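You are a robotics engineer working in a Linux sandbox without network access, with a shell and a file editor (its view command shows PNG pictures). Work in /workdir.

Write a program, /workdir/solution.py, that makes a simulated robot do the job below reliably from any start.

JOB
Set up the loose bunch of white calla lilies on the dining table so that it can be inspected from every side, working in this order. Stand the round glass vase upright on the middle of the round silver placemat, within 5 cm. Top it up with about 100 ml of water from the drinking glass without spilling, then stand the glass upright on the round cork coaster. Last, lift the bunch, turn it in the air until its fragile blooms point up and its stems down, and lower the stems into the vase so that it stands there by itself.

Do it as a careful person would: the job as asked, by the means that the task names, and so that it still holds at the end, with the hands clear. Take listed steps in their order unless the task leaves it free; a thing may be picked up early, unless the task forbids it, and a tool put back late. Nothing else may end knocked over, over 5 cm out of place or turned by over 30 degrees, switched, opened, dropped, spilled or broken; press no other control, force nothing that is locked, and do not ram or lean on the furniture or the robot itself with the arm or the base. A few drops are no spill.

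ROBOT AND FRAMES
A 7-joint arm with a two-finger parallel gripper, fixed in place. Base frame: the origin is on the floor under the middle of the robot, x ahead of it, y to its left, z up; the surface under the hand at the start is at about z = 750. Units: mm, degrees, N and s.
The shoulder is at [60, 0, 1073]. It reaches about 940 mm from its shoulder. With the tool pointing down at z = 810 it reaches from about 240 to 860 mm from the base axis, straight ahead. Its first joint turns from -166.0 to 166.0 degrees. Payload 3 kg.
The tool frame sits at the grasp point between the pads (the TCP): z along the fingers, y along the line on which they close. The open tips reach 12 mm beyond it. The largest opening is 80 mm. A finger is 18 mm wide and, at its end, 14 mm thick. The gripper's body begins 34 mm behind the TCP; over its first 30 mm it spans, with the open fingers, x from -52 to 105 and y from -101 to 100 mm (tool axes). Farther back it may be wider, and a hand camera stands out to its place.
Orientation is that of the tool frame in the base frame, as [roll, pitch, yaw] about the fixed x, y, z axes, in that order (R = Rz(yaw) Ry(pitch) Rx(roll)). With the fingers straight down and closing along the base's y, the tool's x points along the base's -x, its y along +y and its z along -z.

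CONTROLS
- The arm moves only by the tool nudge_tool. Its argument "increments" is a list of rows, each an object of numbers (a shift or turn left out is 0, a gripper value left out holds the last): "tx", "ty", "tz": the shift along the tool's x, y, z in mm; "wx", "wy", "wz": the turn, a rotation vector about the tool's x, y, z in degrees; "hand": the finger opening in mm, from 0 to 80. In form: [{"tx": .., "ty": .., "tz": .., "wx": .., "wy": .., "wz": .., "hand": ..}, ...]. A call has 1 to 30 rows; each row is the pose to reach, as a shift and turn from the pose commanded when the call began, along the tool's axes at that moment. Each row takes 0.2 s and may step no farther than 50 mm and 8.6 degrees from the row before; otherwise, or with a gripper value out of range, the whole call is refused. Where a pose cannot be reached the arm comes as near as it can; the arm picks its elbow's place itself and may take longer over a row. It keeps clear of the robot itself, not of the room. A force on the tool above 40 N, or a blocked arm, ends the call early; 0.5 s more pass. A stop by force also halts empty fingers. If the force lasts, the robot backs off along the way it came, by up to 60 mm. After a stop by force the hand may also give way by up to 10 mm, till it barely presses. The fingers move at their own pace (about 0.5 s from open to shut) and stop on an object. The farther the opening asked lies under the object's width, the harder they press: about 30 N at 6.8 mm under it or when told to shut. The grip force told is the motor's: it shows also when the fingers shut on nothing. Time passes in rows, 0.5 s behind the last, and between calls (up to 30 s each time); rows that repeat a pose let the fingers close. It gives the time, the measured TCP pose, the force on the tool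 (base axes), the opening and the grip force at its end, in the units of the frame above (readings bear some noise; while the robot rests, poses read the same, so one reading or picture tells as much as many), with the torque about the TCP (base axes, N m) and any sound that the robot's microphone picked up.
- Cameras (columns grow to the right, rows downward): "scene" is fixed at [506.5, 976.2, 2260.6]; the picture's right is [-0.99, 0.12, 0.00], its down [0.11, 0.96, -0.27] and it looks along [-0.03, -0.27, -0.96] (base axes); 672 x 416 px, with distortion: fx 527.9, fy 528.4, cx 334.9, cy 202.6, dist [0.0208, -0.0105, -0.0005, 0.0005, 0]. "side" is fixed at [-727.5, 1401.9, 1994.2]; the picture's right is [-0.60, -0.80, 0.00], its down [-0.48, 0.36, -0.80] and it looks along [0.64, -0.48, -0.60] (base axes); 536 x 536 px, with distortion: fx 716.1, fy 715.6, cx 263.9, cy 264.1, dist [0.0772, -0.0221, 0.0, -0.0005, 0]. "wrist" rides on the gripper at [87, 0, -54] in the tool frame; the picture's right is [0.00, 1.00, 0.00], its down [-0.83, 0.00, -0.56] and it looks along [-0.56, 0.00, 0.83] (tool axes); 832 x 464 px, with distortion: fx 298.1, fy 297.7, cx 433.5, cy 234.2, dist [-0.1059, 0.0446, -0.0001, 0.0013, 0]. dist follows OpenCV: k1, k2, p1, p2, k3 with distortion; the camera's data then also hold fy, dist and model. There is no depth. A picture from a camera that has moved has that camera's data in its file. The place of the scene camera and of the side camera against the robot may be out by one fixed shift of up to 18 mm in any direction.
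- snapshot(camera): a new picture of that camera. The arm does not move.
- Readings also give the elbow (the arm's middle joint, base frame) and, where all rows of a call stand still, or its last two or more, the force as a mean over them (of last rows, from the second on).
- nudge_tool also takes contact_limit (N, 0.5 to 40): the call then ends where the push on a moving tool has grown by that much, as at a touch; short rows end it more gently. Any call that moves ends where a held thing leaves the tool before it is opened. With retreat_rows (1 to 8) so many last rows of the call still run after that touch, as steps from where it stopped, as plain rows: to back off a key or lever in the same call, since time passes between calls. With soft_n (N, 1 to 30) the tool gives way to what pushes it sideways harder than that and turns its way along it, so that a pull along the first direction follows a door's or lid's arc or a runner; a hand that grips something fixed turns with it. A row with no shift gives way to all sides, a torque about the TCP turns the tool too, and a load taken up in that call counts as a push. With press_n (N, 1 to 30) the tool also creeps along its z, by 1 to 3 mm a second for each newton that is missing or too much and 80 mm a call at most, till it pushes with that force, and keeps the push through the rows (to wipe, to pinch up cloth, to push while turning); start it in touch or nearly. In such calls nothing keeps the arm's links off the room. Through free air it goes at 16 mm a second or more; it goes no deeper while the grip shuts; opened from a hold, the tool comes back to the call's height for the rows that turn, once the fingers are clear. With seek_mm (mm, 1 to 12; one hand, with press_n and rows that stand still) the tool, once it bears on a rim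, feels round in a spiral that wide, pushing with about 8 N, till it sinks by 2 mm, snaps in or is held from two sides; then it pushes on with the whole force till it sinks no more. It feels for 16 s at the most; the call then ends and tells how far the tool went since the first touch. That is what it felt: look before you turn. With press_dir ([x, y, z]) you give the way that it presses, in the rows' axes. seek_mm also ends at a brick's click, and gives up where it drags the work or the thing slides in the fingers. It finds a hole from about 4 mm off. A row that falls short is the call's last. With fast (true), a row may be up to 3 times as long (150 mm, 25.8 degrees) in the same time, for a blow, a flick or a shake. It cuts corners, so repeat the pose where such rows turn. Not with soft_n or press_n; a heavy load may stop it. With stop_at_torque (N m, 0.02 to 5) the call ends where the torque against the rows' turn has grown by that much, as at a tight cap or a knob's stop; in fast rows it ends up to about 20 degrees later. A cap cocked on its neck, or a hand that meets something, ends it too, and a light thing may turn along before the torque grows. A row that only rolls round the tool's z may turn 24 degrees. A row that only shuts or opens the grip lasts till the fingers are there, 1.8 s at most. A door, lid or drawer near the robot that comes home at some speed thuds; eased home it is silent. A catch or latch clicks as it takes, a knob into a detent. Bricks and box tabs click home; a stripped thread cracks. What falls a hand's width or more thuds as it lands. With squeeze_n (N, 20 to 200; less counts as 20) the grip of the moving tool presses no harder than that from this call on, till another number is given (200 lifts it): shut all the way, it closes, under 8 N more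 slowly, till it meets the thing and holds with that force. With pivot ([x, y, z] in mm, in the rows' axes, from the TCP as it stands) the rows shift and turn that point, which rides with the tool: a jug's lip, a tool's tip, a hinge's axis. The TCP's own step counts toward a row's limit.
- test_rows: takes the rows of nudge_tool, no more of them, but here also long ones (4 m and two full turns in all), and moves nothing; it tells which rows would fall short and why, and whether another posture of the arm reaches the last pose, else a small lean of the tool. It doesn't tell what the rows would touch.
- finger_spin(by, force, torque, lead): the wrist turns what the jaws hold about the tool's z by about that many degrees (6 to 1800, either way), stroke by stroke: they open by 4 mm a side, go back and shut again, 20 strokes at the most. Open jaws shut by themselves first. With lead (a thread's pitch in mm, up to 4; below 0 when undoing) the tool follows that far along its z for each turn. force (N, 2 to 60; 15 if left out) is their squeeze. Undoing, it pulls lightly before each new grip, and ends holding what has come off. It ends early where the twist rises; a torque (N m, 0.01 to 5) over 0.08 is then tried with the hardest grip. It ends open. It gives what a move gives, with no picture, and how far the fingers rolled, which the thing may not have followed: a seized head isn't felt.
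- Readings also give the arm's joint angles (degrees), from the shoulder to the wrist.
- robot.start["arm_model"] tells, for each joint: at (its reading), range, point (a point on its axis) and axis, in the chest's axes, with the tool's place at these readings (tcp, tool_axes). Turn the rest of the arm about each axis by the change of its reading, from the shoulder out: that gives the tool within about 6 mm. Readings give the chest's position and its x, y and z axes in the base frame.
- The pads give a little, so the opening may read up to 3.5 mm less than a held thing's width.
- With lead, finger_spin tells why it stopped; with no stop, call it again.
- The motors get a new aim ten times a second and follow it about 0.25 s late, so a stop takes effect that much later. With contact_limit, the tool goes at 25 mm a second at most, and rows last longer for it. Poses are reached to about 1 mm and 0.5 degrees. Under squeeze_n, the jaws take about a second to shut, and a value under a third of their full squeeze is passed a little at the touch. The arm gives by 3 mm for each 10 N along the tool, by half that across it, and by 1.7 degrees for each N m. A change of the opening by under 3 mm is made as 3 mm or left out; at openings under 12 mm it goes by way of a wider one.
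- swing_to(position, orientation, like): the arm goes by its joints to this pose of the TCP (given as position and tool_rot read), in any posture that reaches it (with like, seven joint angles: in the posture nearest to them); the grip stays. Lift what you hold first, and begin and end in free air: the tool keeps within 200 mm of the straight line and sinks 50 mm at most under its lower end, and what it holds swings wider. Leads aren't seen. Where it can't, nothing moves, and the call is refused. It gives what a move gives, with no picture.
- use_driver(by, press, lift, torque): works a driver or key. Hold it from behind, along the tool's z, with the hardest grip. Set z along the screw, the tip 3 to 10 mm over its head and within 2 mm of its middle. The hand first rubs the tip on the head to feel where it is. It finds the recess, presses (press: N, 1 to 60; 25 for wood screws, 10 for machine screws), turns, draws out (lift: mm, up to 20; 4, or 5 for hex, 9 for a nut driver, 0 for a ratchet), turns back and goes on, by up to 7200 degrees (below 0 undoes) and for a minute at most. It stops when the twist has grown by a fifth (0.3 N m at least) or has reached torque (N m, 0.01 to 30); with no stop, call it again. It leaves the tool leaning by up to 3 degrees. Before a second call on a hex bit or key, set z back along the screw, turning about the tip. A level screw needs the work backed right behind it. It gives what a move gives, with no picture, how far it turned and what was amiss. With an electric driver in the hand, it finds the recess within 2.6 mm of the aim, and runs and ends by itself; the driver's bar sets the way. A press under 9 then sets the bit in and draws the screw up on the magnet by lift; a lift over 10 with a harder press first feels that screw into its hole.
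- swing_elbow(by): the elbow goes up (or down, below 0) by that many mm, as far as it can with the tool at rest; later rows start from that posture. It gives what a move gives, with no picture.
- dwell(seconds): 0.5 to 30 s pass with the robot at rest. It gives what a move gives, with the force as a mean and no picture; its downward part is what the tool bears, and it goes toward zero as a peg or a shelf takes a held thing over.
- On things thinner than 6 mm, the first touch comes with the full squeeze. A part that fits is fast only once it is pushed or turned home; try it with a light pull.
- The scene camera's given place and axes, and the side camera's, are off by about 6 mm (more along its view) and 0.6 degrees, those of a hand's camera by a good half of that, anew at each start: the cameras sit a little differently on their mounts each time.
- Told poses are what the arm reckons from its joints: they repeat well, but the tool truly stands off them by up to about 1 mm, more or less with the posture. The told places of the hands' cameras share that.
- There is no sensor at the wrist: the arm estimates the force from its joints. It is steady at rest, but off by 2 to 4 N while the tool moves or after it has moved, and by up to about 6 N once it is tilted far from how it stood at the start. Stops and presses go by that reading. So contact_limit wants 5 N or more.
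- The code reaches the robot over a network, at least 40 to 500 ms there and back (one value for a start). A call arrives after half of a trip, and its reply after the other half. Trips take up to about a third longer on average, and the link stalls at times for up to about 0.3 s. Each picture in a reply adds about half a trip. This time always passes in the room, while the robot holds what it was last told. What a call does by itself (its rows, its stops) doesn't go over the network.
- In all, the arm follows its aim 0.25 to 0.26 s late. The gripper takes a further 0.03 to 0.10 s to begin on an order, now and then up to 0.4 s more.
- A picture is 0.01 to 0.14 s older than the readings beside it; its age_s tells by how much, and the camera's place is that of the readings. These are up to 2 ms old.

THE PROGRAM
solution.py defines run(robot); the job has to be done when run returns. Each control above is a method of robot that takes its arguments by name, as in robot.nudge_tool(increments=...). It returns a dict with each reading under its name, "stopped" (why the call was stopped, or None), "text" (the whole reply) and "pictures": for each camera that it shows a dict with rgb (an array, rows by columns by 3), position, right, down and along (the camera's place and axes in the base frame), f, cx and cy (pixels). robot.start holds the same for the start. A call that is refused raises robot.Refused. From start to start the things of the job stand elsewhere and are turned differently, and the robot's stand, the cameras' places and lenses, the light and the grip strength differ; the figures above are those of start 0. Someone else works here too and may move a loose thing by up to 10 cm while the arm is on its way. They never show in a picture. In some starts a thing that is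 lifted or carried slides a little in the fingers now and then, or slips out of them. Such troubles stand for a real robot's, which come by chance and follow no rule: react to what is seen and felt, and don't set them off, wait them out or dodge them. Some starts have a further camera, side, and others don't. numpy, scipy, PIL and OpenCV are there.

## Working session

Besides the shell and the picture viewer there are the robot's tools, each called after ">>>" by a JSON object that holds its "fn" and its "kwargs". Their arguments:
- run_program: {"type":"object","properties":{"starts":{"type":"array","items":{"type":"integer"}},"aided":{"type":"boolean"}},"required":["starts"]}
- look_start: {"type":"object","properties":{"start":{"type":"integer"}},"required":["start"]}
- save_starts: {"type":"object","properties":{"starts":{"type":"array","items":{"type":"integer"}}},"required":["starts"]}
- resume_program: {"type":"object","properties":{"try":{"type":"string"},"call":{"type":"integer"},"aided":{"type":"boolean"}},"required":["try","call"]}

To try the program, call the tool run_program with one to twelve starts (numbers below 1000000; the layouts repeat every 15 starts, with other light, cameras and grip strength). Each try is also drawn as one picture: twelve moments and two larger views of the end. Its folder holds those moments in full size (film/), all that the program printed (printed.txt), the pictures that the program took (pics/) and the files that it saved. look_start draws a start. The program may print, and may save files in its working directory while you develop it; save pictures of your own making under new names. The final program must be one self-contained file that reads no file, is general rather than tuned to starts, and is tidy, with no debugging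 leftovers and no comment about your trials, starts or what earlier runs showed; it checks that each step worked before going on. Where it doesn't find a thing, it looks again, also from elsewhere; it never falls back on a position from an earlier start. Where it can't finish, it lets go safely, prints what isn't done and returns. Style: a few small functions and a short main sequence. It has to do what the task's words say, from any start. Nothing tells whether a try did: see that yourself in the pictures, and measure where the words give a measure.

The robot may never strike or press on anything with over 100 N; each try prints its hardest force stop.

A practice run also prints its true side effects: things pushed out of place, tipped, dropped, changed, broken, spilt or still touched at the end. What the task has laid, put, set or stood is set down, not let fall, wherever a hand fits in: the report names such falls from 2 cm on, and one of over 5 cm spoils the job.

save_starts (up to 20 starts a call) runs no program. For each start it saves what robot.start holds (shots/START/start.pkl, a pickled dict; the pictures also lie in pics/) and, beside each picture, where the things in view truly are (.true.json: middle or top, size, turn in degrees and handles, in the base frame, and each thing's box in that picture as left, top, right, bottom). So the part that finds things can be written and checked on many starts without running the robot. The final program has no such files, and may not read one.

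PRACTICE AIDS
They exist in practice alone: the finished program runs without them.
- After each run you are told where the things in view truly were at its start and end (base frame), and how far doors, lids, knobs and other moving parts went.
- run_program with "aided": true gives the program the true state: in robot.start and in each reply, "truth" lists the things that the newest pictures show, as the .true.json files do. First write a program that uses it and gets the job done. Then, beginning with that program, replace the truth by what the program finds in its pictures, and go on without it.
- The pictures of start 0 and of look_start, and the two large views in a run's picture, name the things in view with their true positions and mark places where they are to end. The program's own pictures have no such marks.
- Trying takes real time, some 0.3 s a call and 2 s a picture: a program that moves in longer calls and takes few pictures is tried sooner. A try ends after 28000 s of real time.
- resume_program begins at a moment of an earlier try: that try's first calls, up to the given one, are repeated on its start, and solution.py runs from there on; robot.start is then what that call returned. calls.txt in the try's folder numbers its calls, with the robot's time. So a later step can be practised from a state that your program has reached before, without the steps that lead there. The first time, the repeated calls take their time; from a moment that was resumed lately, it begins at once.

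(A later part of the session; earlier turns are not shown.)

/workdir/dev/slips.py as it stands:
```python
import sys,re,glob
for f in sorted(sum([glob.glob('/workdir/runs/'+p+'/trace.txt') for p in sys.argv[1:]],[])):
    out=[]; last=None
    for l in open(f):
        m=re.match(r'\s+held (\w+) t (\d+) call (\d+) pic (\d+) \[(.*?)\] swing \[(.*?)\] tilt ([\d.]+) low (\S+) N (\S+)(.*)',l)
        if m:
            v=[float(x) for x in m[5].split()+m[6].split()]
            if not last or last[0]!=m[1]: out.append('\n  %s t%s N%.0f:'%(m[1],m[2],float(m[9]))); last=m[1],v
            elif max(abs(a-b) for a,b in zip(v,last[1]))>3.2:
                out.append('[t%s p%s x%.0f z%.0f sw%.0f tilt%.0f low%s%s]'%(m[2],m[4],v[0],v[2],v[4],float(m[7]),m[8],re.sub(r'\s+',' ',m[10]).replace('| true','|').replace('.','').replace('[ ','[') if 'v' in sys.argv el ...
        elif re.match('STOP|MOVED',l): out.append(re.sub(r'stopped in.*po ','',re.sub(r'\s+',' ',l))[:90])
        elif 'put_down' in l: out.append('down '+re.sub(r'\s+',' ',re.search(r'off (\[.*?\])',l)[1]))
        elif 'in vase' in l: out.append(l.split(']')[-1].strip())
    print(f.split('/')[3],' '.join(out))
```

```bash
cd /workdir; export OMP_NUM_THREADS=1 OPENBLAS_NUM_THREADS=1; rm -rf src_062; cp -r src src_062; head -32 runs/062_start79/trace.txt | cut -c1-150; echo; sed -n '/held bunch/,$p' runs/062_start132/trace.txt | cut -c1-170; python3 dev/slips.py '062*' | grep -v "vase t" | cut -c1-230; grep -c "locate glass" runs/062*/trace.txt | tr '\n' ' '
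```

```text
   refine mat [524. 475. 750.] 0.61
   refine mat [ 332. -152.  750.] 0.23
   refine mat [-262.  717.  750.] 0.20
   refine mat [-252.  656.  750.] 0.16
   locate mat 1 [524. 475. 750.] 0.61
   refine coaster [ 37. 456. 750.] 0.60
   refine coaster [-472. -102.  750.] 0.15
   refine coaster [-696. 1014.  750.] 0.17
   refine coaster [-233.   -3.  750.] 0.13
   locate coaster 1 [ 37. 456. 750.] 0.60
   refine vase [212. 492. 750.] 0.45
   refine vase [926. 708. 750.] 0.07
   refine vase [-667.  952.  750.] 0.04
   refine vase [781. -39. 750.] 0.04
   locate vase 1 [212. 492. 750.] 0.45
   locate mat 2 [516. 482. 750.] 0.93
   locate coaster 2 [ 35. 461. 750.] 0.96
   locate vase 2 [210. 497. 750.] 0.87
survey t 8.9 pic 7 ma [516. 482. 750.] co [ 35. 461. 750.] va [210. 497. 750.] cpu 2
   refine bunch [302. 826. 750.] 0.46
   refine bunch [315. 800. 750.] 0.20
   refine bunch [310. 818. 750.] 0.19
   refine bunch [317. 815. 750.] 0.20
   locate bunch 1 [302. 826. 750.] 0.46
   locate bunch 2 [298. 827. 750.] 0.73
survey t 17.7 pic 10 bu [298. 827. 750.] cpu 2
   locate glass 3 [199. 348. 750.] 0.41
   locate glass 2 [199. 349. 750.] 0.42
survey t 34.6 pic 15 gl [199. 349. 750.] cpu 1
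   refine mat [524. 475. 750.] 0.61
   refine mat [524. 475. 750.] 0.61
   refine mat [524. 475. 750.] 0.61

   held bunch t 437 call 251 pic 94 [-14.5  52.  122. ] swing [-1. -2. -1.] tilt 2.3 low -2 N 28.0
  best_of 2.4 cpu 1
   held bunch t 441 call 253 pic 95 [-14.5  52.  122. ] swing [ 1.1 -4.   0.9] tilt 1.4 low 19 N 28.4
   held bunch t 447 call 255 pic 96 [-14.5  52.  122. ] swing [ 2.1 -4.   1.9] tilt 0.9 low 79 N 27.7
   held bunch t 452 call 257 pic 97 [-14.5  52.  122. ] swing [ 3.1 -4.   0.9] tilt 1.2 low 137 N 27.7
   held bunch t 458 call 259 pic 98 [-14.5  52.  122. ] swing [ 8.1 -8.   1.8] tilt 2.2 low 136 N 28.6
   held bunch t 464 call 261 pic 99 [-14.5  52.  122. ] swing [10.1 -8.1  1.7] tilt 2.0 low 142 N 28.0
   held bunch t 470 call 263 pic 100 [-14.5  52.  122. ] swing [10.  -9.1  1.8] tilt 3.8 low 142 N 27.8
   held bunch t 476 call 265 pic 101 [-14.5  52.  122. ] swing [ 11.1 -10.    2.8] tilt 3.2 low 144 N 27.7
   held bunch t 480 call 267 pic 102 [-14.5  52.  122. ] swing [ 11.  -10.1   1.8] tilt 3.8 low 116 N 28.3
   held bunch t 484 call 269 pic 103 [-14.5  52.  122. ] swing [ 11.  -10.1   1.8] tilt 3.8 low 82 N 28.1
   held bunch t 488 call 271 pic 104 [-14.5  52.  122. ] swing [ 11.  -10.1   1.8] tilt 3.6 low 48 N 28.2
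STOP bunch 493.6 stopped in row 19: the force on the tool changed by as much as was asked; the commanded po [704. 412. 893.] [0.1, -2.1, 0.6]
bunch put_down t 493.6 az 93 off [ 4.6 -8.3 12.1] [0.1, -2.1, 0.6]
swing off [ 7. -0. -8. -0.  1.  0. -0.]
in vase True [728. 430. 759.] lean 22
   locate mat 2 [764. 461. 750.] 0.68
   locate coaster 2 [825. -58. 750.] 0.61
   locate glass 2 [828. -60. 756.] 0.55
survey t 531.9 pic 108 ma [764. 461. 750.] co [825. -58. 750.] gl [828. -60. 756.] cpu 1
062_start132 
  glass t155 N28: [t176 p35 x-5 z63 sw1 tilt1 low27] [t218 p47 x-6 z64 sw4 tilt74 low139] [t242 p52 x-5 z70 sw3 tilt1 low24] [t262 p59 x-5 z73 sw3 tilt1 low26] [t285 p68 x-4 z80 sw1 tilt1 low22] down [-0.3 0.5 -1.9] [t360 p79 x-6 
  bunch t437 N28: [t452 p97 x-14 z122 sw-4 tilt1 low137] [t458 p98 x-14 z122 sw-8 tilt2 low136] STOP bunch 493.6 [704. 412. 893.] [0.1, -2.1, 0.6]  down [ 4.6 -8.3 12.1] lean 22
062_start78 
  glass t118 N21: down [ 0.1 0.2 -0.4] 
  bunch t274 N22: down [ 0.8 0.8 -1.4] lean 0
062_start79 
  glass t170 N36: [t183 p39 x-7 z83 sw1 tilt1 low1] STOP glass 194.4 [205. 345. 833.] [0.3, 0.0, 1.6]  down [-0.2 0.5 -0.4] [t250 p49 x-7 z56 sw0 tilt0 low0] [t253 p50 x-5 z84 sw-1 tilt1 low1] STOP glass 255.6 stopped in row 4: th
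  bunch t523 N36: down [ 1. 1.4 -0.8] lean 1
062_start80 
  glass t111 N43: down [-0.5 -0.2 -0.8] 
  bunch t273 N43: down [ 0.4 -0.1 -1.3] lean 1
062_start81 
  glass t118 N24: down [-0.1 -0.4 -0.7] 
  bunch t276 N25: down [-0.4 -0.1 -0.5] lean 0
062_start82 
  glass t128 N32: [t197 p51 x-8 z56 sw0 tilt0 low94] down [ 0.3 0.5 -0.6] 
  bunch t292 N32: [t312 p87 x47 z122 sw-7 tilt5 low135] down [2.4 4.6 3.1] lean 0
062_start83 
  glass t132 N30: down [ 0. -0.1 -0.6] 
  bunch t304 N30: [t325 p85 x47 z122 sw-7 tilt4 low136] down [1.9 2.8 1.4] lean 0
062_start84 
  glass t116 N28: down [ 0.2 -0.2 -0.3] 
  bunch t282 N28: down [ 0.8 0.8 -0.6] lean 0
062_start85 
  glass t115 N44: down [ 0.2 -0.2 -1. ] 
  bunch t288 N44: down [ 0.6 0.2 -1.4] lean 1
062_start86 
  glass t136 N31: down [ 0.3 -0.3 -0.6] 
  bunch t317 N31: [t349 p77 x47 z122 sw-8 tilt4 low105] down [3.4 5.8 3.4] lean 0
062_start88 
  glass t122 N30: down [ 0.5 -0. -0.9] 
  bunch t265 N30: down [-0.1 0.3 -1.5] lean 0
062_start89 
  glass t140 N24: [t149 p34 x-9 z86 sw2 tilt1 low-1] down [ 0.1 -0.4 -0.6] [t208 p43 x-6 z57 sw0 tilt1 low-1] [t266 p64 x-7 z57 sw4 tilt65 low128] down [ 0.3 0.7 -1. ] 
  bunch t397 N24: [t423 p104 x47 z122 sw-10 tilt5 low135] down [2.4 6.4 3.8] lean 0
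runs/062_start132/trace.txt:6 runs/062_start78/trace.txt:6 runs/062_start79/trace.txt:9 runs/062_start80/trace.txt:5 runs/062_start81/trace.txt:5 runs/062_start82/trace.txt:5 runs/062_start83/trace.txt:6 runs/062_start84/trace.txt:5 runs/062_start85/trace.txt:6 runs/062_start86/trace.txt:6 runs/062_start88/trace.txt:9 runs/062_start89/trace.txt:6 
```

View /workdir/runs/062_start132/film.png

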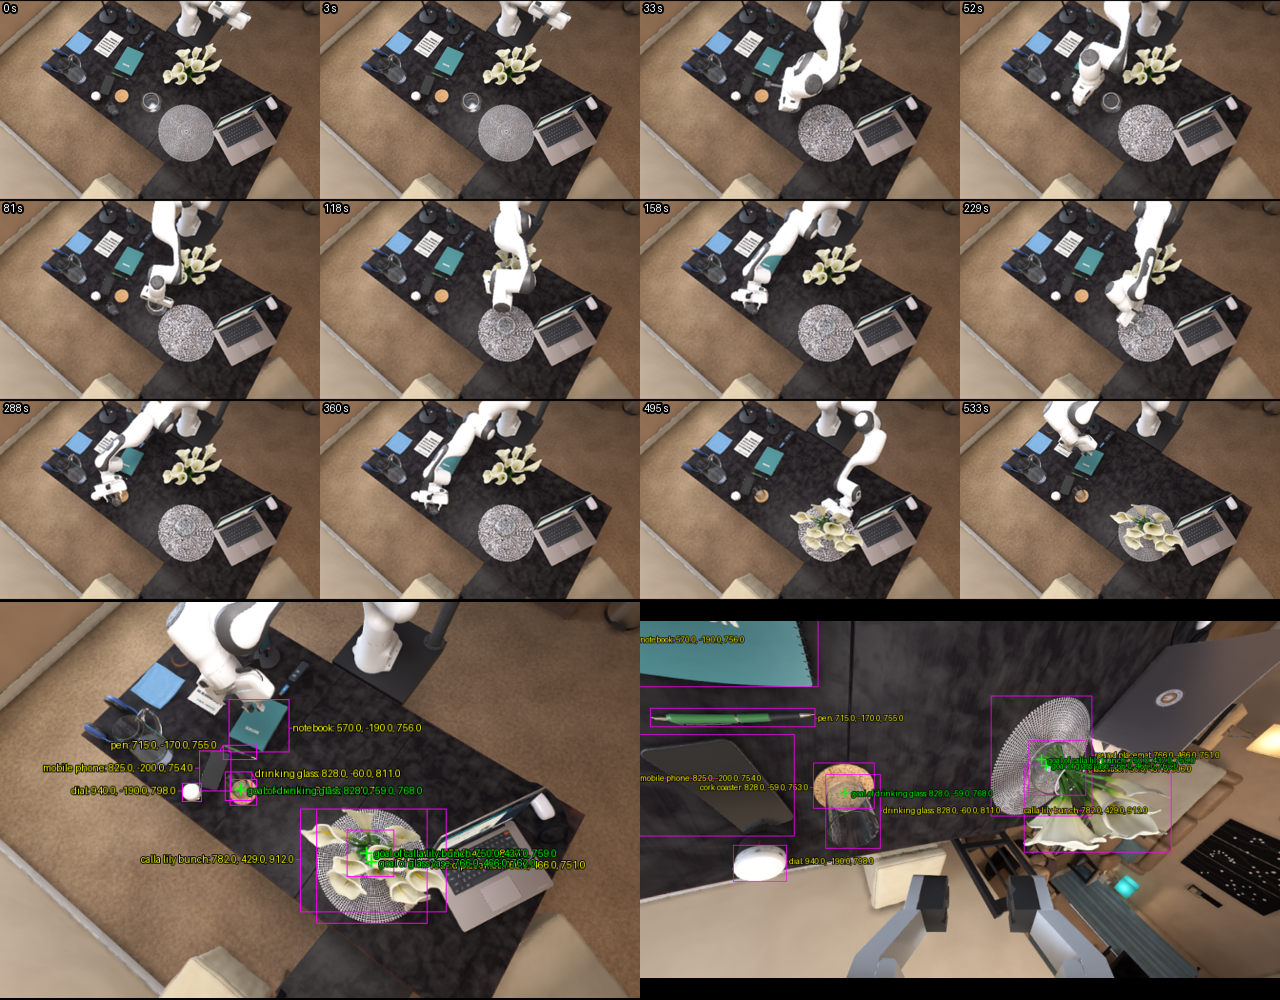

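```bash
cd /workdir; wc -l src/*.py; cat src/a_*.py src/b_*.py src/c_*.py
```

```text
  226 src/a_geometry.py
  102 src/b_things.py
  122 src/c_view.py
  187 src/d_finders.py
   66 src/e_arm.py
  154 src/f_room.py
  108 src/g_look.py
  161 src/h_hold.py
  223 src/i_steps.py
   51 src/j_run.py
   70 src/z_log.py
 1470 total
"""Stand the vase on the mat, pour 100 ml into it, put the glass on the coaster, set the lilies in the vase.

Lengths are in mm and angles in degrees. A pose is a 4 x 4 matrix in the base frame; the pose of a
thing lies in the middle of its foot. Most functions take whole arrays of poses, postures or points.
"""
import warnings
from contextlib import contextmanager, suppress
from functools import lru_cache

import cv2
import numpy as np
from scipy import ndimage
from scipy.spatial.transform import Rotation

TABLE = 750.
POUR_ML = 100.
UP = np.array([0., 0., 1.])
norm, inv = np.linalg.norm, np.linalg.inv


class Trouble(Exception):
    """A step did not go as planned."""


# ---------------------------------------------------------------- geometry

def unit(v):
    return v / (norm(v, axis=-1, keepdims=True) + 1e-9)


def heading(az):
    a = np.radians(az)
    return np.stack([np.cos(a), np.sin(a), 0 * a], -1)


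def bearing(v):
    return np.degrees(np.arctan2(v[..., 1], v[..., 0]))


def spin(axis, angle):
    """The turn about x, y or z (axis 0, 1 or 2)."""
    c, s = np.cos(np.radians(angle)), np.sin(np.radians(angle))
    i, j = (axis + 1) % 3, (axis + 2) % 3
    R = np.zeros(np.shape(angle) + (3, 3))
    R[..., axis, axis], R[..., i, i], R[..., j, j], R[..., j, i], R[..., i, j] = 1, c, c, s, -s
    return R


def turn(vector):
    return Rotation.from_rotvec(vector, degrees=True).as_matrix()


def turn_of(R):
    return Rotation.from_matrix(R).as_rotvec(degrees=True)


def tool_axes(az, dip, roll=0.):
    """Fingers along az and dip degrees below level; with no roll the camera is on top."""
    return spin(2, az) @ spin(1, 90 + dip) @ spin(2, 180 + roll)


def frame(position, axes=np.eye(3)):
    T = np.zeros(np.broadcast_shapes(np.shape(position)[:-1], axes.shape[:-2]) + (4, 4))
    T[..., :3, :3], T[..., :3, 3], T[..., 3, 3] = axes, position, 1
    return T


def spot(T):
    return T[..., :3, 3]


def raised(T, height):
    return frame(UP * height) @ T


def facing(pose, az):
    return frame(spot(pose), spin(2, az))


def apart(A, B):
    """How far two poses are apart, seen from above."""
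    return norm((spot(A) - spot(B))[..., :2], axis=-1)


def lean_of(T):
    return np.degrees(np.arccos(min(T[2, 2], 1)))


def twist_between(A, B):
    """By how many degrees two poses are turned against each other."""
    return np.degrees(np.arccos(np.clip(((A[..., :3, :3] * B[..., :3, :3]).sum((-1, -2)) - 1) / 2, -1, 1)))


def placed(T, points):
    return points @ np.swapaxes(T[..., :3, :3], -1, -2) + T[..., None, :3, 3]


def between(a, b, n):
    return a + np.linspace(0, 1, n).reshape((n,) + (1,) * np.ndim(a)) * (b - a)


def leg(A, B, step, eased=False):
    """Poses from A on to B, about step mm or step / 4 degrees apart."""
    shift, twist = spot(B) - spot(A), turn_of(B[:3, :3] @ A[:3, :3].T)
    n = int(min(30, 1 + max(norm(shift), 4 * norm(twist)) / step))
    t = np.arange(1, n + 1)[:, None] / n
    t = t * t * (3 - 2 * t) if eased else t
    return frame(spot(A) + t * shift, turn(t * twist) @ A[:3, :3])


def path_along(way, step=40):
    return np.concatenate([[way[0]]] + [leg(A, B, step) for A, B in zip(way, way[1:])])


def grid(centre, reach, step):
    axes = [c + s * np.arange(-round(r / s), round(r / s) + 1) for c, r, s in np.broadcast(centre, reach, step)]
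    return np.stack(np.meshgrid(*axes, indexing='ij'), -1).reshape(-1, len(axes))


def box(x, y, z, step=17.):
    """Points on the faces of a box."""
    axes = [np.linspace(a, b, 1 + int(np.ceil((b - a) / step))) for a, b in (x, y, z)]
    points = np.stack(np.meshgrid(*axes, indexing='ij'), -1)
    outer = np.ones(points.shape[:3], bool)
    outer[1:-1, 1:-1, 1:-1] = False
    return points[outer]


def ring(radius, height, n=60):
    """Points of a level circle about the origin."""
    return np.asarray(radius)[..., None, None] * heading(np.arange(n) * 360 / n) + np.asarray(height)[..., None, None] * UP


def to_post(points, foot, radius, height):
    """Distance from points to an upright cylinder."""
    d = points - foot
    return np.hypot(np.maximum(np.hypot(d[..., 0], d[..., 1]) - radius, 0), np.maximum(d[..., 2] - height, 0))


# ---------------------------------------------------------------- the arm's shape and joints

SHOULDER = np.array([60., 0., 1073.])
MAST = np.array([-160., 170., TABLE])
UPPER_ARM, FOREARM, WRIST = np.array([[82.5, 0, 316], [-82.5, 0, 384], [-88, 0, 207]])
LOWEST, HIGHEST = np.array([[-164., -99, -164, 6, -164, -33, -209], [164, 99, 164, 174, 164, 179, 119]])
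JOINT_AXES = [2, 1, 2, 1, 2, 1, 2]
EYE = frame([86.4, 0, -53.1], np.array([[0, 1, 0], [-0.8265, 0, -0.563], [-0.563, 0, 0.8265]]).T)

# Balls (x, y, z, radius) that cover the upper arm, the forearm and the wrist, each in its link's frame.
BALLS = [np.array(balls, float) for balls in (
    [[-82.5, 0, -z, 62] for z in (0, 70, 140)] + [[0, y, 0, 58] for y in (-60, 0, 60)],
    [[0, 0, -z, 60] for z in (340, 280, 220)] + [[0, y, -z, 42] for y, z in ((50, 180), (70, 140), (85, 100), (90, 60))]
    + [[0, y, 0, 52] for y in (0, 40, 82)],
    [[-88, 0, z, 48] for z in (-45, -10, 25, 60)] + [[-45, 0, 0, 45]])]
RADII = np.concatenate(BALLS)[:, 3]
HAND = np.vstack([
    box((-17, 17), (-101, 101), (-34.1, -34)), box((-27, 27), (-101, 101), (-100, -99.9), 27),
    box((-22, 22), (-101, 101), (-67.1, -67), 44), box((-52, -22), (-17, 17), (-82, -46), 36),
    box((78, 110), (-13, 13), (-86, -52), 34), box((-32, 32), (-95, 105), (-145, -110), 66),
    ring(46, -110, 12), ring(46, -150, 12)])


def fingers(gap):
    finger = np.vstack([box((-9, 9), (0, 14), (-7, 12), 19), box((-10, 10), (11, 26), (-34, -14), 20)]) + [0, gap / 2, 0]
    return np.array([finger, finger * [1, -1, 1]])


def links(q):
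    """The axes of the seven links, and the places of elbow, wrist and TCP."""
    axes = [spin(2, q[..., 0])]
    for i in range(1, 7):
        axes.append(axes[-1] @ spin(JOINT_AXES[i], q[..., i]))
    elbow = SHOULDER + axes[2] @ UPPER_ARM
    wrist = elbow + axes[3] @ FOREARM
    return axes, elbow, wrist, wrist + axes[5] @ WRIST


def tool_pose(q):
    axes, _, _, tcp = links(q)
    return frame(tcp, axes[6])


def arm_balls(q):
    axes, elbow, wrist, _ = links(q)
    frames = frame(elbow, axes[2]), frame(wrist, axes[4]), frame(wrist, axes[5])
    return np.concatenate([placed(T, balls[:, :3]) for T, balls in zip(frames, BALLS)], -2)


def postures(T, step=6.):
    """All postures that reach a pose, for every step degrees of the last joint."""
    q7 = np.arange(LOWEST[6], HIGHEST[6], step)
    R6 = T[:3, :3] @ spin(2, -q7)
    v = spot(T) - R6 @ WRIST - SHOULDER
    a, b = norm(UPPER_ARM), norm(FOREARM)
    offset = np.arctan2(UPPER_ARM[0], UPPER_ARM[2]) - np.arctan2(FOREARM[0], FOREARM[2])
    q4 = np.degrees(np.arccos(((v * v).sum(1) - a * a - b * b) / (2 * a * b)) + offset)
    v4, v6 = spin(1, -q4) @ UPPER_ARM + FOREARM, np.einsum('nji,nj->ni', R6, v)
    side = np.degrees(np.arcsin(-v6[:, 1] / v4[:, 0]))
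    found = []
    for q5 in (side, 180 - side):
        q6 = np.degrees(np.arctan2(v4[:, 0] * np.cos(np.radians(q5)), v4[:, 2]) - np.arctan2(v6[:, 0], v6[:, 2]))
        R3 = R6 @ spin(1, -q6) @ spin(2, -q5) @ spin(1, -q4)
        for s in (1, -1):
            q1, q3 = bearing(s * R3[:, :, 2]), bearing(s * R3[:, 2] * [-1, 1, 1])
            found.append(np.c_[q1, s * np.degrees(np.arccos(R3[:, 2, 2])), q3, q4, q5, q6, q7])
    q = (np.vstack(found) - LOWEST) % 360 + LOWEST
    return q[((q > LOWEST) & (q < HIGHEST)).all(1)]


def track(q, path):
    """The postures that the arm takes along a path when it begins in q, and its worst miss."""
    taken, worst = [], 0
    for T in path:
        for last in (False, False, False, True):
            axes, elbow, wrist, tcp = links(q)
            D = T[:3, :3] @ np.swapaxes(axes[6], -1, -2)
            miss = np.concatenate([(spot(T) - tcp) / 300, (D - np.swapaxes(D, -1, -2))[..., [2, 0, 1], [1, 2, 0]] / 2], -1)
            if not last:
                joints = np.stack([R[..., k] for R, k in zip(axes, JOINT_AXES)], -2)
                levers = np.stack([tcp - p for p in [SHOULDER] * 3 + [elbow, wrist, wrist, tcp]], -2)
                J = np.concatenate([np.cross(joints, levers) / 300, joints], -1)
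                dq = np.degrees(J @ np.linalg.solve(np.swapaxes(J, -1, -2) @ J + 3e-4 * np.eye(6), miss[..., None]))[..., 0]
                q = np.clip(q + dq / np.maximum(1, np.abs(dq).max(-1, keepdims=True) / 12), LOWEST, HIGHEST)
        taken.append(q)
        worst = np.maximum(worst, 300 * norm(miss, axis=-1))
    return np.stack(taken, -2), worst


# ---------------------------------------------------------------- the shapes of the things

MAT_RADIUS, MAT_TOP = 193., 2.
COASTER_RADIUS, COASTER_TOP = 50., 6.
VASE_RADIUS, VASE_MIDDLE, VASE_TOP, VASE_FLOOR, VASE_RIM = 76., 55., 109., 7., 51.
GLASS_RADIUS, GLASS_TOP, GLASS_FLOOR = 36., 110., 8.


def glass_bore(height):
    return 29.6 + 0.041 * height


def water_up_to(level):
    """The ml that the upright glass holds up to this height."""
    return np.pi * glass_bore((level + GLASS_FLOOR) / 2) ** 2 * (level - GLASS_FLOOR) / 1000


def tilt_that_keeps(ml):
    """The tilt at which so much water stays in the glass."""
    cells = grid([0, 0, 54.5], [35, 35, 55], 1)
    cells = cells[(norm(cells[:, :2], axis=1) < glass_bore(cells[:, 2])) & (cells[:, 2] > GLASS_FLOOR) & (cells[:, 2] < GLASS_TOP)]
    drains_at = np.degrees(np.arctan2(GLASS_TOP - cells[:, 2], glass_bore(GLASS_TOP) - cells[:, 0]))
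    return np.quantile(drains_at, np.clip(1 - 1000 * ml / len(cells), 0, 1))


# The tied bunch, standing on its stems. For each flower: three points of the stem, then six of the bloom's rim.
FLOWERS = np.array([
    [5, -7, 62, 34, -11, 106, 70, -32, 129, 177, -44, 221, 131, -89, 215, 128, -127, 176, 157, -114, 141, 198, -75, 153, 159, -42, 176],
    [-2, 15, 62, 42, 2, 109, 101, 5, 165, 132, 39, 262, 99, 8, 255, 110, -33, 248, 123, -20, 223, 198, 4, 269, 180, 35, 268],
    [6, 15, 62, 27, 30, 106, 58, 56, 146, 77, 96, 239, 12, 97, 205, 28, 126, 204, 67, 100, 187, 112, 100, 223, 97, 122, 248],
    [-11, 10, 62, -16, 41, 114, -28, 70, 160, -54, 131, 262, -33, 149, 282, -19, 141, 229, -51, 113, 183, -114, 133, 214, -94, 135, 266],
    [-14, 4, 62, -30, 14, 105, -53, 33, 134, -105, 49, 260, -105, 63, 261, -144, 81, 245, -116, 59, 166, -214, 23, 189, -155, 9, 219],
    [-13, -5, 62, -32, -2, 110, -51, -7, 161, -46, -38, 253, -4, -3, 266, -37, 15, 229, -71, 6, 240, -103, 1, 249, -98, -40, 241],
    [-7, -14, 62, -26, -16, 114, -28, -42, 126, 3, -83, 220, -84, -64, 181, -119, -82, 155, -113, -113, 131, -67, -148, 139, -20, -141, 164],
    [7, -16, 62, 24, -6, 96, 46, -27, 164, 97, 2, 208, 84, -17, 254, 67, -45, 277, 72, -76, 240, 148, -76, 218, 166, -57, 218],
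    [3, -2, 62, 21, -4, 112, 26, -20, 171, -17, -11, 254, 1, -33, 234, 34, -39, 228, 57, -16, 227, 57, -8, 245, 36, 18, 255],
    [1, 13, 62, 20, 13, 108, 27, 33, 176, -3, -25, 242, 84, 36, 302, 69, 85, 305, 46, 73, 263, -11, 73, 273, -21, 57, 281],
], float).reshape(10, 9, 3)
STEM_RADIUS, FOOT_RADIUS = 6.5, 23.
# It can also lie on its foot and two blooms: toward one of these sides, at that lean.
LYING = turn([lean * heading(side + 90) for side, lean in ((-162, 49), (-120, 47), (-81, 52), (-32, 40), (38, 61), (80, 64), (131, 56))])


def stem_points(n):
    tie, bend, top = FLOWERS[:, 0], FLOWERS[:, 1], FLOWERS[:, 2]
    below = between(tie * [-1.6, -1.6, 0.1], tie * [0.7, 0.7, 0.8], n)
    return np.concatenate([below, between(tie, bend, n), between(bend, top, n)]).reshape(-1, 3)


def bloom_points(along, across, n):
    """Points so far along the blooms (0 at the stem, 1 at the rim) and so far out from their middles."""
    base, rim = FLOWERS[:, 2:3], FLOWERS[:, 3:]
    middle = rim.mean(1, keepdims=True)
    rim = between(rim, np.roll(rim, 1, 1), n + 1)[:-1]
    points = [base + t * (middle - base) + s * (0.1 + 0.9 * t ** 1.25) * (rim - middle) for t in along for s in across]
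    return np.reshape(points, (-1, 3))


def bunch_pieces():
    """The corners of convex pieces that make up the bunch: forty of stem, then twenty of bloom."""
    tie, bend, top = FLOWERS[:, 0:1], FLOWERS[:, 1:2], FLOWERS[:, 2:3]
    cuts = [middle + ring(STEM_RADIUS, 0, 6) for middle in (tie * [-1.6, -1.6, 0.03], tie * [0.7, 0.7, 0.8], tie, bend, top)]
    cuts += [bloom_points([along], [1], 1).reshape(10, 6, 3) for along in (0.45, 1)]
    return np.concatenate([np.concatenate(ends, 1) for ends in zip(cuts, cuts[1:])])


class Field:
    """The distance to a cloud of points, looked up in a grid."""

    def __init__(self, points, cell=3., border=90.):
        self.cell, self.corner = cell, points.min(0) - border
        index = np.rint((points - self.corner) / cell).astype(int)
        free = np.ones(index.max(0) + int(border / cell), bool)
        free[tuple(index.T)] = False
        self.table = cell * ndimage.distance_transform_edt(free).astype(np.float32)

    def __call__(self, points):
        index = np.rint((points - self.corner) / self.cell).astype(int)
        near = np.clip(index, 0, np.array(self.table.shape) - 1)
        return self.table[near[..., 0], near[..., 1], near[..., 2]] + self.cell * np.abs(index - near).max(-1)


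PIECES = bunch_pieces()
TO_BLOOMS = Field(bloom_points(np.linspace(0, 1, 45), np.linspace(0, 1, 12), 25))
TO_STEMS = Field(stem_points(25))
OUTLINES = {
    'vase': np.vstack([ring(r, h, 16) for r, h in ((40, 0), (VASE_RADIUS, VASE_MIDDLE), (54, VASE_TOP))]),
    'glass': np.vstack([ring(r, h, 10) for r, h in ((32, 0), (34, 55), (GLASS_RADIUS, GLASS_TOP))]),
    'bunch': np.vstack([stem_points(2), bloom_points([0.5, 1], [1], 1)])}


def to_thing(name, pose, points):
    """Distance from points to a thing."""
    if name == 'bunch':
        local = (points - spot(pose)) @ pose[:3, :3]
        return np.minimum(TO_BLOOMS(local), TO_STEMS(local) - STEM_RADIUS)
    if name == 'vase':
        local = points - spot(pose)
        return np.maximum(norm(local - UP * VASE_MIDDLE, axis=-1) - VASE_RADIUS, local[..., 2] - VASE_TOP)
    return to_post(points, spot(pose), GLASS_RADIUS, GLASS_TOP)


# ---------------------------------------------------------------- pictures

def sample(image, uv):
    """The image's values at these pixels; zero outside of it."""
    flat = np.asarray(uv, np.float32).reshape(-1, 2)
    rows = np.vstack([flat, np.zeros((-len(flat) % 1024, 2), np.float32)]).reshape(-1, 1024, 2)
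    values = cv2.remap(image, rows, None, cv2.INTER_LINEAR, borderValue=0)
    return values.reshape((-1,) + image.shape[2:])[:len(flat)].reshape(uv.shape[:-1] + image.shape[2:])


def blurred(image, sigma):
    return cv2.GaussianBlur(image.astype(np.float32), (0, 0), sigma)


def in_parts(score, candidates):
    return np.concatenate([score(candidates[k:k + 4000]) for k in range(0, len(candidates), 4000)])


def peaks(candidates, scores, close_to):
    """The four best candidates that are not close to a better one."""
    for _ in range(4):
        best = candidates[scores.argmax()]
        scores = np.where(close_to(best), -1, scores)
        yield best


def best_fit(score, centre, reach, step, halvings=3):
    """Searches a grid and climbs on in ever smaller steps; gives the best parameters and their score."""
    candidates, step = grid(centre, reach, step), np.asarray(step, float)
    centre = candidates[in_parts(score, candidates).argmax()]
    for _ in range(40):
        candidates = grid(centre, step, step)
        scores = score(candidates)
        if scores.max() > scores[len(scores) // 2]:
            centre = candidates[scores.argmax()]
        elif halvings:
            step, halvings = step / 2, halvings - 1
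        else:
            break
    return centre, scores.max()


class View:
    """A picture with its camera, which has a tint and a mounting error, and with the shapes that block its sight."""

    def __init__(self, picture, tint=(0, 0), mount=(0, 0, 0), blinds=()):
        self.rgb, self.tint, self.blinds = np.asarray(picture['rgb']), tint, blinds
        self.pose = frame(picture['position'], np.array([picture['right'], picture['down'], picture['along']]).T) @ frame(mount)
        self.focus = np.array([picture['f'], picture.get('fy', picture['f'])])
        self.centre = np.array([picture['cx'], picture['cy']])
        self.dist = picture.get('dist', np.zeros(5))

    def project(self, points):
        c = (points - spot(self.pose)) @ self.pose[:3, :3]
        xy = c[..., :2] / np.maximum(c[..., 2:], 1)
        k1, k2, p1, p2, k3 = self.dist
        r2 = (xy * xy).sum(-1, keepdims=True)
        bent = xy * (1 + r2 * (k1 + r2 * (k2 + r2 * k3)) + 2 * (xy @ [p2, p1])[..., None]) + r2 * [p2, p1]
        return np.where((c[..., 2:] > 1) & (r2 < 4), self.centre + self.focus * bent, -1e4)

    def flat(self, points):
        """Where points lie in a picture of half the size and without distortion."""
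        c = (points - spot(self.pose)) @ self.pose[:3, :3]
        return np.clip((self.centre + self.focus * c[..., :2] / np.maximum(c[..., 2:], 3)) / 2, -3000, 3000)

    def flattened(self, image):
        """The image at half the size and without distortion; zero where the sight is blocked."""
        height, width = image.shape[:2]
        xy = (np.dstack(np.meshgrid(np.arange(0, width, 2), np.arange(0, height, 2))) - self.centre) / self.focus
        flat = sample(image, self.project(placed(self.pose, 100 * np.dstack([xy, np.ones(xy.shape[:2])]))))
        for corners in self.blinds:
            cv2.fillConvexPoly(flat, cv2.convexHull(np.int32(self.flat(corners))), 0)
        return flat

    @lru_cache(12)
    def colour(self, blur):
        """For each pixel, as logarithms: its light, green over red, and green over blue."""
        logs = np.log(blurred(self.rgb, blur) + 10)
        return np.dstack([logs.mean(2), logs[..., 1:2] - logs[..., ::2] - np.float32(self.tint)])

    @lru_cache(12)
    def edges(self, blur):
        """How clearly an edge runs through each pixel, as a vector at twice the edge's angle."""
        light = blurred(np.sqrt(self.rgb + 8.), 0.8)
        gx, gy = cv2.Sobel(light, -1, 1, 0), cv2.Sobel(light, -1, 0, 1)
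        xx, yy, xy = (gx * gx).sum(2), (gy * gy).sum(2), (gx * gy).sum(2)
        return blurred(np.dstack([yy - xx, -2 * xy]) / (xx + yy + 6 * np.percentile(xx + yy, 30))[..., None], blur)

    def along_edges(self, loops, blur):
        """At each point of closed curves: up to 1 where an edge runs along the curve, down to -1 where it runs across."""
        uv = self.project(loops)
        du, dv = np.moveaxis(np.roll(uv, 1, -2) - np.roll(uv, -1, -2), -1, 0)
        edge = sample(self.edges(blur), uv)
        return (edge[..., 0] * (du * du - dv * dv) + edge[..., 1] * 2 * du * dv) / (du * du + dv * dv + 1e-9)


def tint_of(picture):
    """The camera's colour cast, judged by the dark, slightly purple table top."""
    colour = View(picture).colour(1.5)
    table = (np.abs(colour - [3.8, 0, 0]) < [0.6, 0.2, 0.2]).all(2)
    return np.median(colour[table][:, 1:], 0) + [0.04, 0.035] if table.any() else np.zeros(2)


def mount_error(picture):
    """How far the wrist camera sits off its told place, judged by the edges of the open pads."""
    view = View(picture)
    view.pose = EYE
    t = np.linspace(0.08, 0.92, 12)[:, None]
    edges = np.vstack([[8.8, 49, -5.6] + t * [0, 0, 15], [8.8, 48.2, -5.6] + t * [-17, 0, 0]])
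    edges = np.vstack([edges, edges * [1, -1, 1]])
    outward = np.sign(edges[:, 1:2]) * [0, 1, 0]
    light = np.sqrt(blurred(view.rgb.mean(2), 1))

    def contrast(errors, width):
        points = edges - (errors @ EYE[:3, :3].T)[:, None]
        outside, inside = (sample(light, view.project(points + w * outward)) for w in (width, -width))
        return np.minimum(outside - inside, 6).mean(1)

    rough, _ = best_fit(lambda errors: contrast(errors, 1.5), [0, 0, 0], [12, 14, 22], [1, 1, 2], 0)
    return best_fit(lambda errors: contrast(errors, 0.6), rough, [1.5, 2.4, 4], [0.3, 0.3, 0.5], 1)[0]
```

```bash
cd /workdir; cat src/d_*.py src/e_*.py
```

```text
# ---------------------------------------------------------------- finding things
# Each like_ function tells, for many poses, how much a view looks as if the thing were there (up to about 1).
# With slack, in mm, it is content with poses that far off.

def on_rings(view, poses, blur, radii, height, n):
    """The colours on circles about a thing's axis, and whether all of them are in the picture."""
    colours = np.array([sample(view.colour(blur), view.project(placed(poses, ring(radius, height, n)))) for radius in radii])
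    return np.moveaxis(colours, -1, 0), (colours[..., 0] > 2).all(0)


def like_mat(view, poses, slack):
    """A disc that is lighter than the table."""
    (light, _, _), seen = on_rings(view, poses, 2, (110, 186 - slack, 198 + slack), MAT_TOP, 32)
    return (seen * np.clip((light[:2].min(0) - light[2]) / 0.8, -0.4, 1)).mean(1)


def like_coaster(view, poses, slack):
    """An orange disc."""
    (light, over_red, over_blue), seen = on_rings(view, poses, 1, (25, 47 - slack, 53 + slack), COASTER_TOP - 1, 20)
    orange = np.clip(np.minimum(over_blue - over_red, 2.2 * over_blue) / 0.45, 0, 1) * np.clip((light - 4.1) / 0.6, 0, 1)
    return (seen * (orange[:2].min(0) - orange[2])).mean(1)


def like_vase(view, poses, slack):
    """A bright rim."""
    radii = VASE_RIM + np.array([0, -1, 1]) * (6 + slack / 2)
    (light, _, _), seen = on_rings(view, poses, 0.7 + slack / 4, radii, VASE_TOP - 2.5, 32)
    return (seen * np.clip((light[0] - light[1:].max(0)) / 0.35, -0.6, 1)).mean(1)


def like_glass(view, poses, slack):
    """The edges of rim, foot and sides."""
    rim, foot = (view.along_edges(placed(poses, ring(*circle, 24)), 1 + slack / 3).mean(1) for circle in ((35.3, GLASS_TOP), (31.5, 2)))
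    across = facing(poses, bearing(spot(poses) - spot(view.pose)))
    sides = (view.along_edges(placed(across, between(np.array([0, 31.7 * s, 5]), [0, 35.7 * s, 105], 8)), 1 + slack / 3) for s in (1, -1))
    return 0.45 * rim + 0.2 * foot + 0.175 * sum(side[:, 1:-1].mean(1) for side in sides)


def like_held_glass(view, poses, slack):
    """The two edges of the rim, from close by."""
    radii = [35.1] if slack else [34.2, 36]
    return np.mean([view.along_edges(placed(poses, ring(r, GLASS_TOP, 72)), 1.2 + slack).mean(1) for r in radii], 0)


@lru_cache(12)
def plant_colours(view):
    """How much each pixel looks like stem, and like bloom. Glare may be bloom; a wide area of its colour is a wall."""
    _, over_red, over_blue = np.moveaxis(view.colour(1.2), -1, 0)
    cream = np.maximum(over_blue - 0.02, np.where(blurred(view.rgb, 1.2).max(2) > 245, np.float32(0.012), np.float32(-1)))
    plant = np.clip(np.minimum(over_red + 0.09, cream) / 0.04, -1, 1)
    green = np.clip(np.minimum(over_red - 0.22, over_blue - 0.25) / 0.08, -1, 1)
    stem, bloom = view.flattened(plant + 2 * green), view.flattened(np.minimum(plant, 0.3 - 0.7 * green))
    return np.dstack([stem, bloom - (bloom != 0) * np.maximum(blurred(bloom, 30), 0) ** 2])


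def draw_bunch(view, pose):
    """Where the view would show stem, and where bloom."""
    pieces, drawing = placed(pose, PIECES), np.zeros(plant_colours(view).shape, np.uint8)
    corners, rays = np.int32(8 * view.flat(pieces)), pieces - spot(view.pose)
    ahead = (rays @ view.pose[:3, 2]).max(1) > 5
    for k in np.argsort(-norm(rays, axis=2).mean(1)):
        if ahead[k]:
            cv2.fillConvexPoly(drawing, cv2.convexHull(corners[k]), (1, 0) if k < 40 else (0, 1), shift=3)
    return drawing


def like_bunch(view, poses, slack):
    """Cream blooms on green stems: with slack at a few points, without it all over."""
    colours = plant_colours(view)
    if slack:
        blooms, stems, around = (sample(colours, view.flat(placed(poses, points))) for points in (
            bloom_points([0.9], [0.7], 1), FLOWERS[:, :2].reshape(-1, 3), ring(270, 200, 16)))
        return 0.6 * blooms[..., 1].mean(1) + 0.2 * np.maximum(stems[..., 0], 0).mean(1) - 0.4 * np.maximum(around[..., 1], 0).mean(1)
    area = np.count_nonzero(colours * draw_bunch(view, poses[len(poses) // 2]))
    return np.array([np.vdot(colours, draw_bunch(view, pose)) for pose in poses]) / (area + 1500)


# For each thing: how it looks, the steps to search in (x, y and perhaps the turn), and the likeness that is enough.
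LOOKS = {'mat': (like_mat, [16, 16], 0.4), 'coaster': (like_coaster, [10, 10], 0.3), 'vase': (like_vase, [5, 5], 0.42),
         'glass': (like_glass, [5, 5], 0.41), 'bunch': (like_bunch, [24, 24, 15], 0.45)}


def moved(pose, changes):
    """The pose shifted along x and y, and turned about z, x and y, as far as the changes go."""
    x, y, yaw, roll, pitch = np.pad(changes, [(0, 0), (0, 5 - changes.shape[1])]).T
    return frame(spot(pose) + np.c_[x, y, 0 * x], spin(0, roll) @ spin(1, pitch) @ spin(2, yaw) @ pose[:3, :3])


def refine(name, views, pose, reach=0, step=None):
    """The pose close by that fits all views best, and its likeness in the two that show it best."""
    like, coarse, _ = LOOKS[name]
    step, reach = np.array(step or coarse) / 4, 0 if name == 'bunch' else reach
    change, _ = best_fit(lambda changes: sum(like(view, moved(pose, changes), 0) for view in views), 0 * step, reach, step)
    poses = moved(pose, change[None])
    return poses[0], np.sort([like(view, poses, 0)[0] for view in views])[-2:].mean()


def locate(name, views, near, reach, avoid=()):
    """The likeliest pose of a thing that is within reach of a pose and not at those to avoid, and its likeness."""
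    like, step, _ = LOOKS[name]
    poses = moved(near, grid(0, [reach, reach, 180][:len(step)], step))
    poses = poses[np.all([apart(poses, near) < reach + 1, *(apart(poses, other) > 75 for other in avoid)], 0)]
    scores = np.sort([in_parts(lambda part: like(view, part, 0.6 * step[0]), poses) for view in views], 0)[-2:].mean(0)
    best = peaks(poses, scores, lambda pose: (apart(poses, pose) < 3 * step[0]) & (twist_between(poses, pose) < 37))
    return max((refine(name, views, pose, step[0]) for pose in best), key=lambda found: found[1])


def grip_on_glass(view, tool, grip):
    """The grip that the view shows on the glass, which may have slid or swung round the pads since it had that one."""
    def grips(rims):
        return frame(UP * GLASS_TOP, tool_axes(0, rims[:, 3])) @ frame(-rims[:, :3])

    def score(rims, slack=0):
        scores, between_pads = np.full(len(rims), -1.), (np.abs(spot(grips(rims)) - [-3, 0, 78]) < [12, 3.5, 26]).all(1)
        if between_pads.any():
            scores[between_pads] = like_held_glass(view, tool @ inv(grips(rims[between_pads])), slack)
        return scores

    last = np.r_[placed(inv(grip), UP[None] * GLASS_TOP)[0], -np.degrees(np.arcsin(grip[2, 2]))]
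    rims = grid([28, last[1], 0, 12], [32, 0, 44, 28], [1, 1, 1, 4])
    others = peaks(rims, in_parts(lambda part: score(part, 2.3), rims), lambda rim: norm(rims[:, :3] - rim[:3], axis=1) < 4)
    near, *far = (best_fit(score, rim, [1.4, 0.75, 1.4, 3], [0.7, 0.75, 0.7, 1.5], 2) for rim in [last, *others])
    rim, likeness = max(far, key=lambda fit: fit[1])
    rim, likeness = (rim, likeness) if likeness > near[1] + 0.05 else near
    return grips(rim[None])[0] if likeness > 0.33 else grip


def grip_on_bunch(view, tool, grip):
    """The grip that the view shows on the bunch. Since it had that one it may have swung and slid down, or worse."""
    def slid_down(changes):
        return frame(np.maximum(changes[:, 3:], 0) * (UP - grip[2, 1] * grip[:3, 1])) @ grip @ frame(0 * UP, turn(changes[:, :3]))

    def anyhow(changes):
        return grip @ frame(changes[:, 3:], turn(changes[:, :3]))

    def fit(grips, *search):
        change, likeness = best_fit(lambda c: like_bunch(view, tool @ inv(grips(c)), 0) - 0.002 * np.abs(c[:, 3:]).sum(1), *search, 2)
        return likeness, grips(change[None])[0]

    likeness, found = fit(slid_down, [0, 16, 0, 12], [0, 40, 0, 12], [4, 4, 4, 4])
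    if likeness < 0.6:
        other = fit(anyhow, 0, [24, 24, 24, 0, 0, 0], [8, 8, 8, 4, 4, 4])
        likeness, found = other if other[0] > likeness + 0.05 else (likeness, found)
    return found if likeness > 0.25 else grip


def water_level(view, glass):
    """The height of the water's edge in the glass, or None. Lower edges are its floor, seen through the water."""
    levels = np.arange(4, 95, 0.5)
    loops = placed(glass, levels[:, None] * UP)[:, None] + ring(glass_bore(levels), 0 * levels, 72)
    edge = np.max([view.along_edges(loops + shift @ glass[:3, :3].T, 1).mean(1) for shift in grid(0, [1.4, 0.7, 0], 0.7)], 0)
    return max(levels[(edge > 0.38) & (edge == ndimage.maximum_filter1d(edge, 9))], default=None)


class Clutter:
    """Whatever else the scene camera shows on the table, taken to be about as high as it is wide and to lean out a little."""
    CELL, REACH = 5, 1100

    def __init__(self, view, q, things):
        seen_mat, _ = locate('mat', [view], things['mat'], 40)
        view.pose = frame(spot(things['mat']) - spot(seen_mat)) @ view.pose
        light, _, over_blue = np.moveaxis(view.colour(1), -1, 0)
        table = np.median(sample(light.copy(), view.project(placed(things['mat'], ring(240, 0)))))
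        other = np.uint8((light > table + 0.55) & ((over_blue < 0.06) | (view.rgb.min(2) > 240)))
        known = [(arm_balls(q), RADII + 55), (placed(tool_pose(q), HAND), 65), (between(SHOULDER, SHOULDER - 320 * UP, 6), 150),
                 (placed(things['mat'], ring(MAT_RADIUS - 100, 0)), 115), (spot(things['coaster'])[None], COASTER_RADIUS + 25)]
        for points, radii in known + [(placed(things[name], outline), 50) for name, outline in OUTLINES.items()]:
            for centre, radius in zip(view.project(points), radii * view.focus[0] / norm(points - spot(view.pose), axis=1)):
                cv2.circle(other, centre.astype(int).tolist(), int(radius), 0, -1)
        side = 2 * self.REACH // self.CELL + 1
        cells = grid([*SHOULDER[:2], TABLE], [self.REACH, self.REACH, 0], self.CELL).reshape(side, side, 3)
        taken = sample(other, np.clip(view.project(cells), 0, np.array(other.shape[::-1]) - 1)) > 0
        taken = ndimage.binary_opening(ndimage.binary_fill_holes(ndimage.binary_closing(taken, iterations=4)), iterations=2)
        blobs, count = ndimage.label(taken)
        inside = self.CELL * ndimage.distance_transform_edt(taken)
        outside, nearest = ndimage.distance_transform_edt(~taken, self.CELL, return_indices=True)
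        heights = np.minimum(3 * ndimage.maximum(inside, blobs, np.arange(count + 1)), 250)
        self.map = np.dstack([outside - inside, heights[blobs[tuple(nearest)]]])

    def __call__(self, points):
        """The distance from points to it; below zero inside."""
        index = np.clip(np.rint((points - SHOULDER + self.REACH) / self.CELL).astype(int), 0, len(self.map) - 1)
        aside, height = np.moveaxis(self.map[index[..., 0], index[..., 1]], -1, 0)
        up = points[..., 2] - TABLE
        return np.maximum(aside - 0.2 * np.minimum(up, height), 2 * (up - height))


# ---------------------------------------------------------------- the robot

class Arm:
    """The robot's controls, in terms of poses."""

    def __init__(self, robot):
        self.robot, self.state = robot, robot.start
        self.tints, self.mount_errors = {}, []

    @property
    def pose(self):
        return frame(self.state['position'], Rotation.from_euler('xyz', self.state['tool_rot'], degrees=True).as_matrix())

    @property
    def joints(self):
        return np.array(self.state['joint angles'], float)

    @property
    def gap(self):
        return self.state['finger_gap']

    def call(self, control, **arguments):
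        try:
            self.state = getattr(self.robot, control)(**arguments)
        except self.robot.Refused as refusal:
            raise Trouble(f'{control} was refused: {refusal}')

    def follow(self, path, **options):
        """Runs through the poses; tells why it was stopped, if it was."""
        for first in range(0, len(path), 30):
            rows = [np.r_[spot(T), turn_of(T[:3, :3])].tolist() for T in inv(self.pose) @ np.array(path[first:first + 30])]
            self.call('nudge_tool', increments=[dict(zip(('tx', 'ty', 'tz', 'wx', 'wy', 'wz'), row)) for row in rows], **options)
            if self.state['stopped']:
                return self.state['stopped']

    def move(self, *way, step=20, slack=8, **options):
        for goal in way:
            stopped = self.follow(leg(self.pose, goal, step, eased=True), **options)
            if stopped or norm(spot(self.pose) - spot(goal)) > slack:
                raise Trouble(stopped or 'the hand fell short')

    def grip(self, gap):
        if abs(gap - self.gap) > 1.5:
            self.call('nudge_tool', increments=[{'hand': float(gap)}] * 3)

    def swing(self, *stops):
        """Goes straight through the joint angles, in parts short enough to be foreseeable."""
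        legs = zip([self.joints, *stops], stops)
        for part in np.vstack([between(a, b, 2 + int(np.abs(b - a).max() / 45))[1:] for a, b in legs]):
            T = tool_pose(part)
            angles = Rotation.from_matrix(T[:3, :3]).as_euler('xyz', degrees=True)
            self.call('swing_to', position=spot(T).tolist(), orientation=angles.tolist(), like=part.tolist())
            if self.state['stopped']:
                raise Trouble(self.state['stopped'])

    def look(self, camera='wrist'):
        picture = self.robot.snapshot(camera=camera)['pictures'][camera]
        if camera not in self.tints:
            self.tints[camera] = tint_of(picture)
        if camera != 'wrist':
            return View(picture, self.tints[camera])
        if self.gap > 79 and len(self.mount_errors) < 5:
            self.mount_errors.append(mount_error(picture))
        return View(picture, self.tints[camera], np.median(self.mount_errors or [0 * UP], 0), placed(self.pose, fingers(self.gap)))
```

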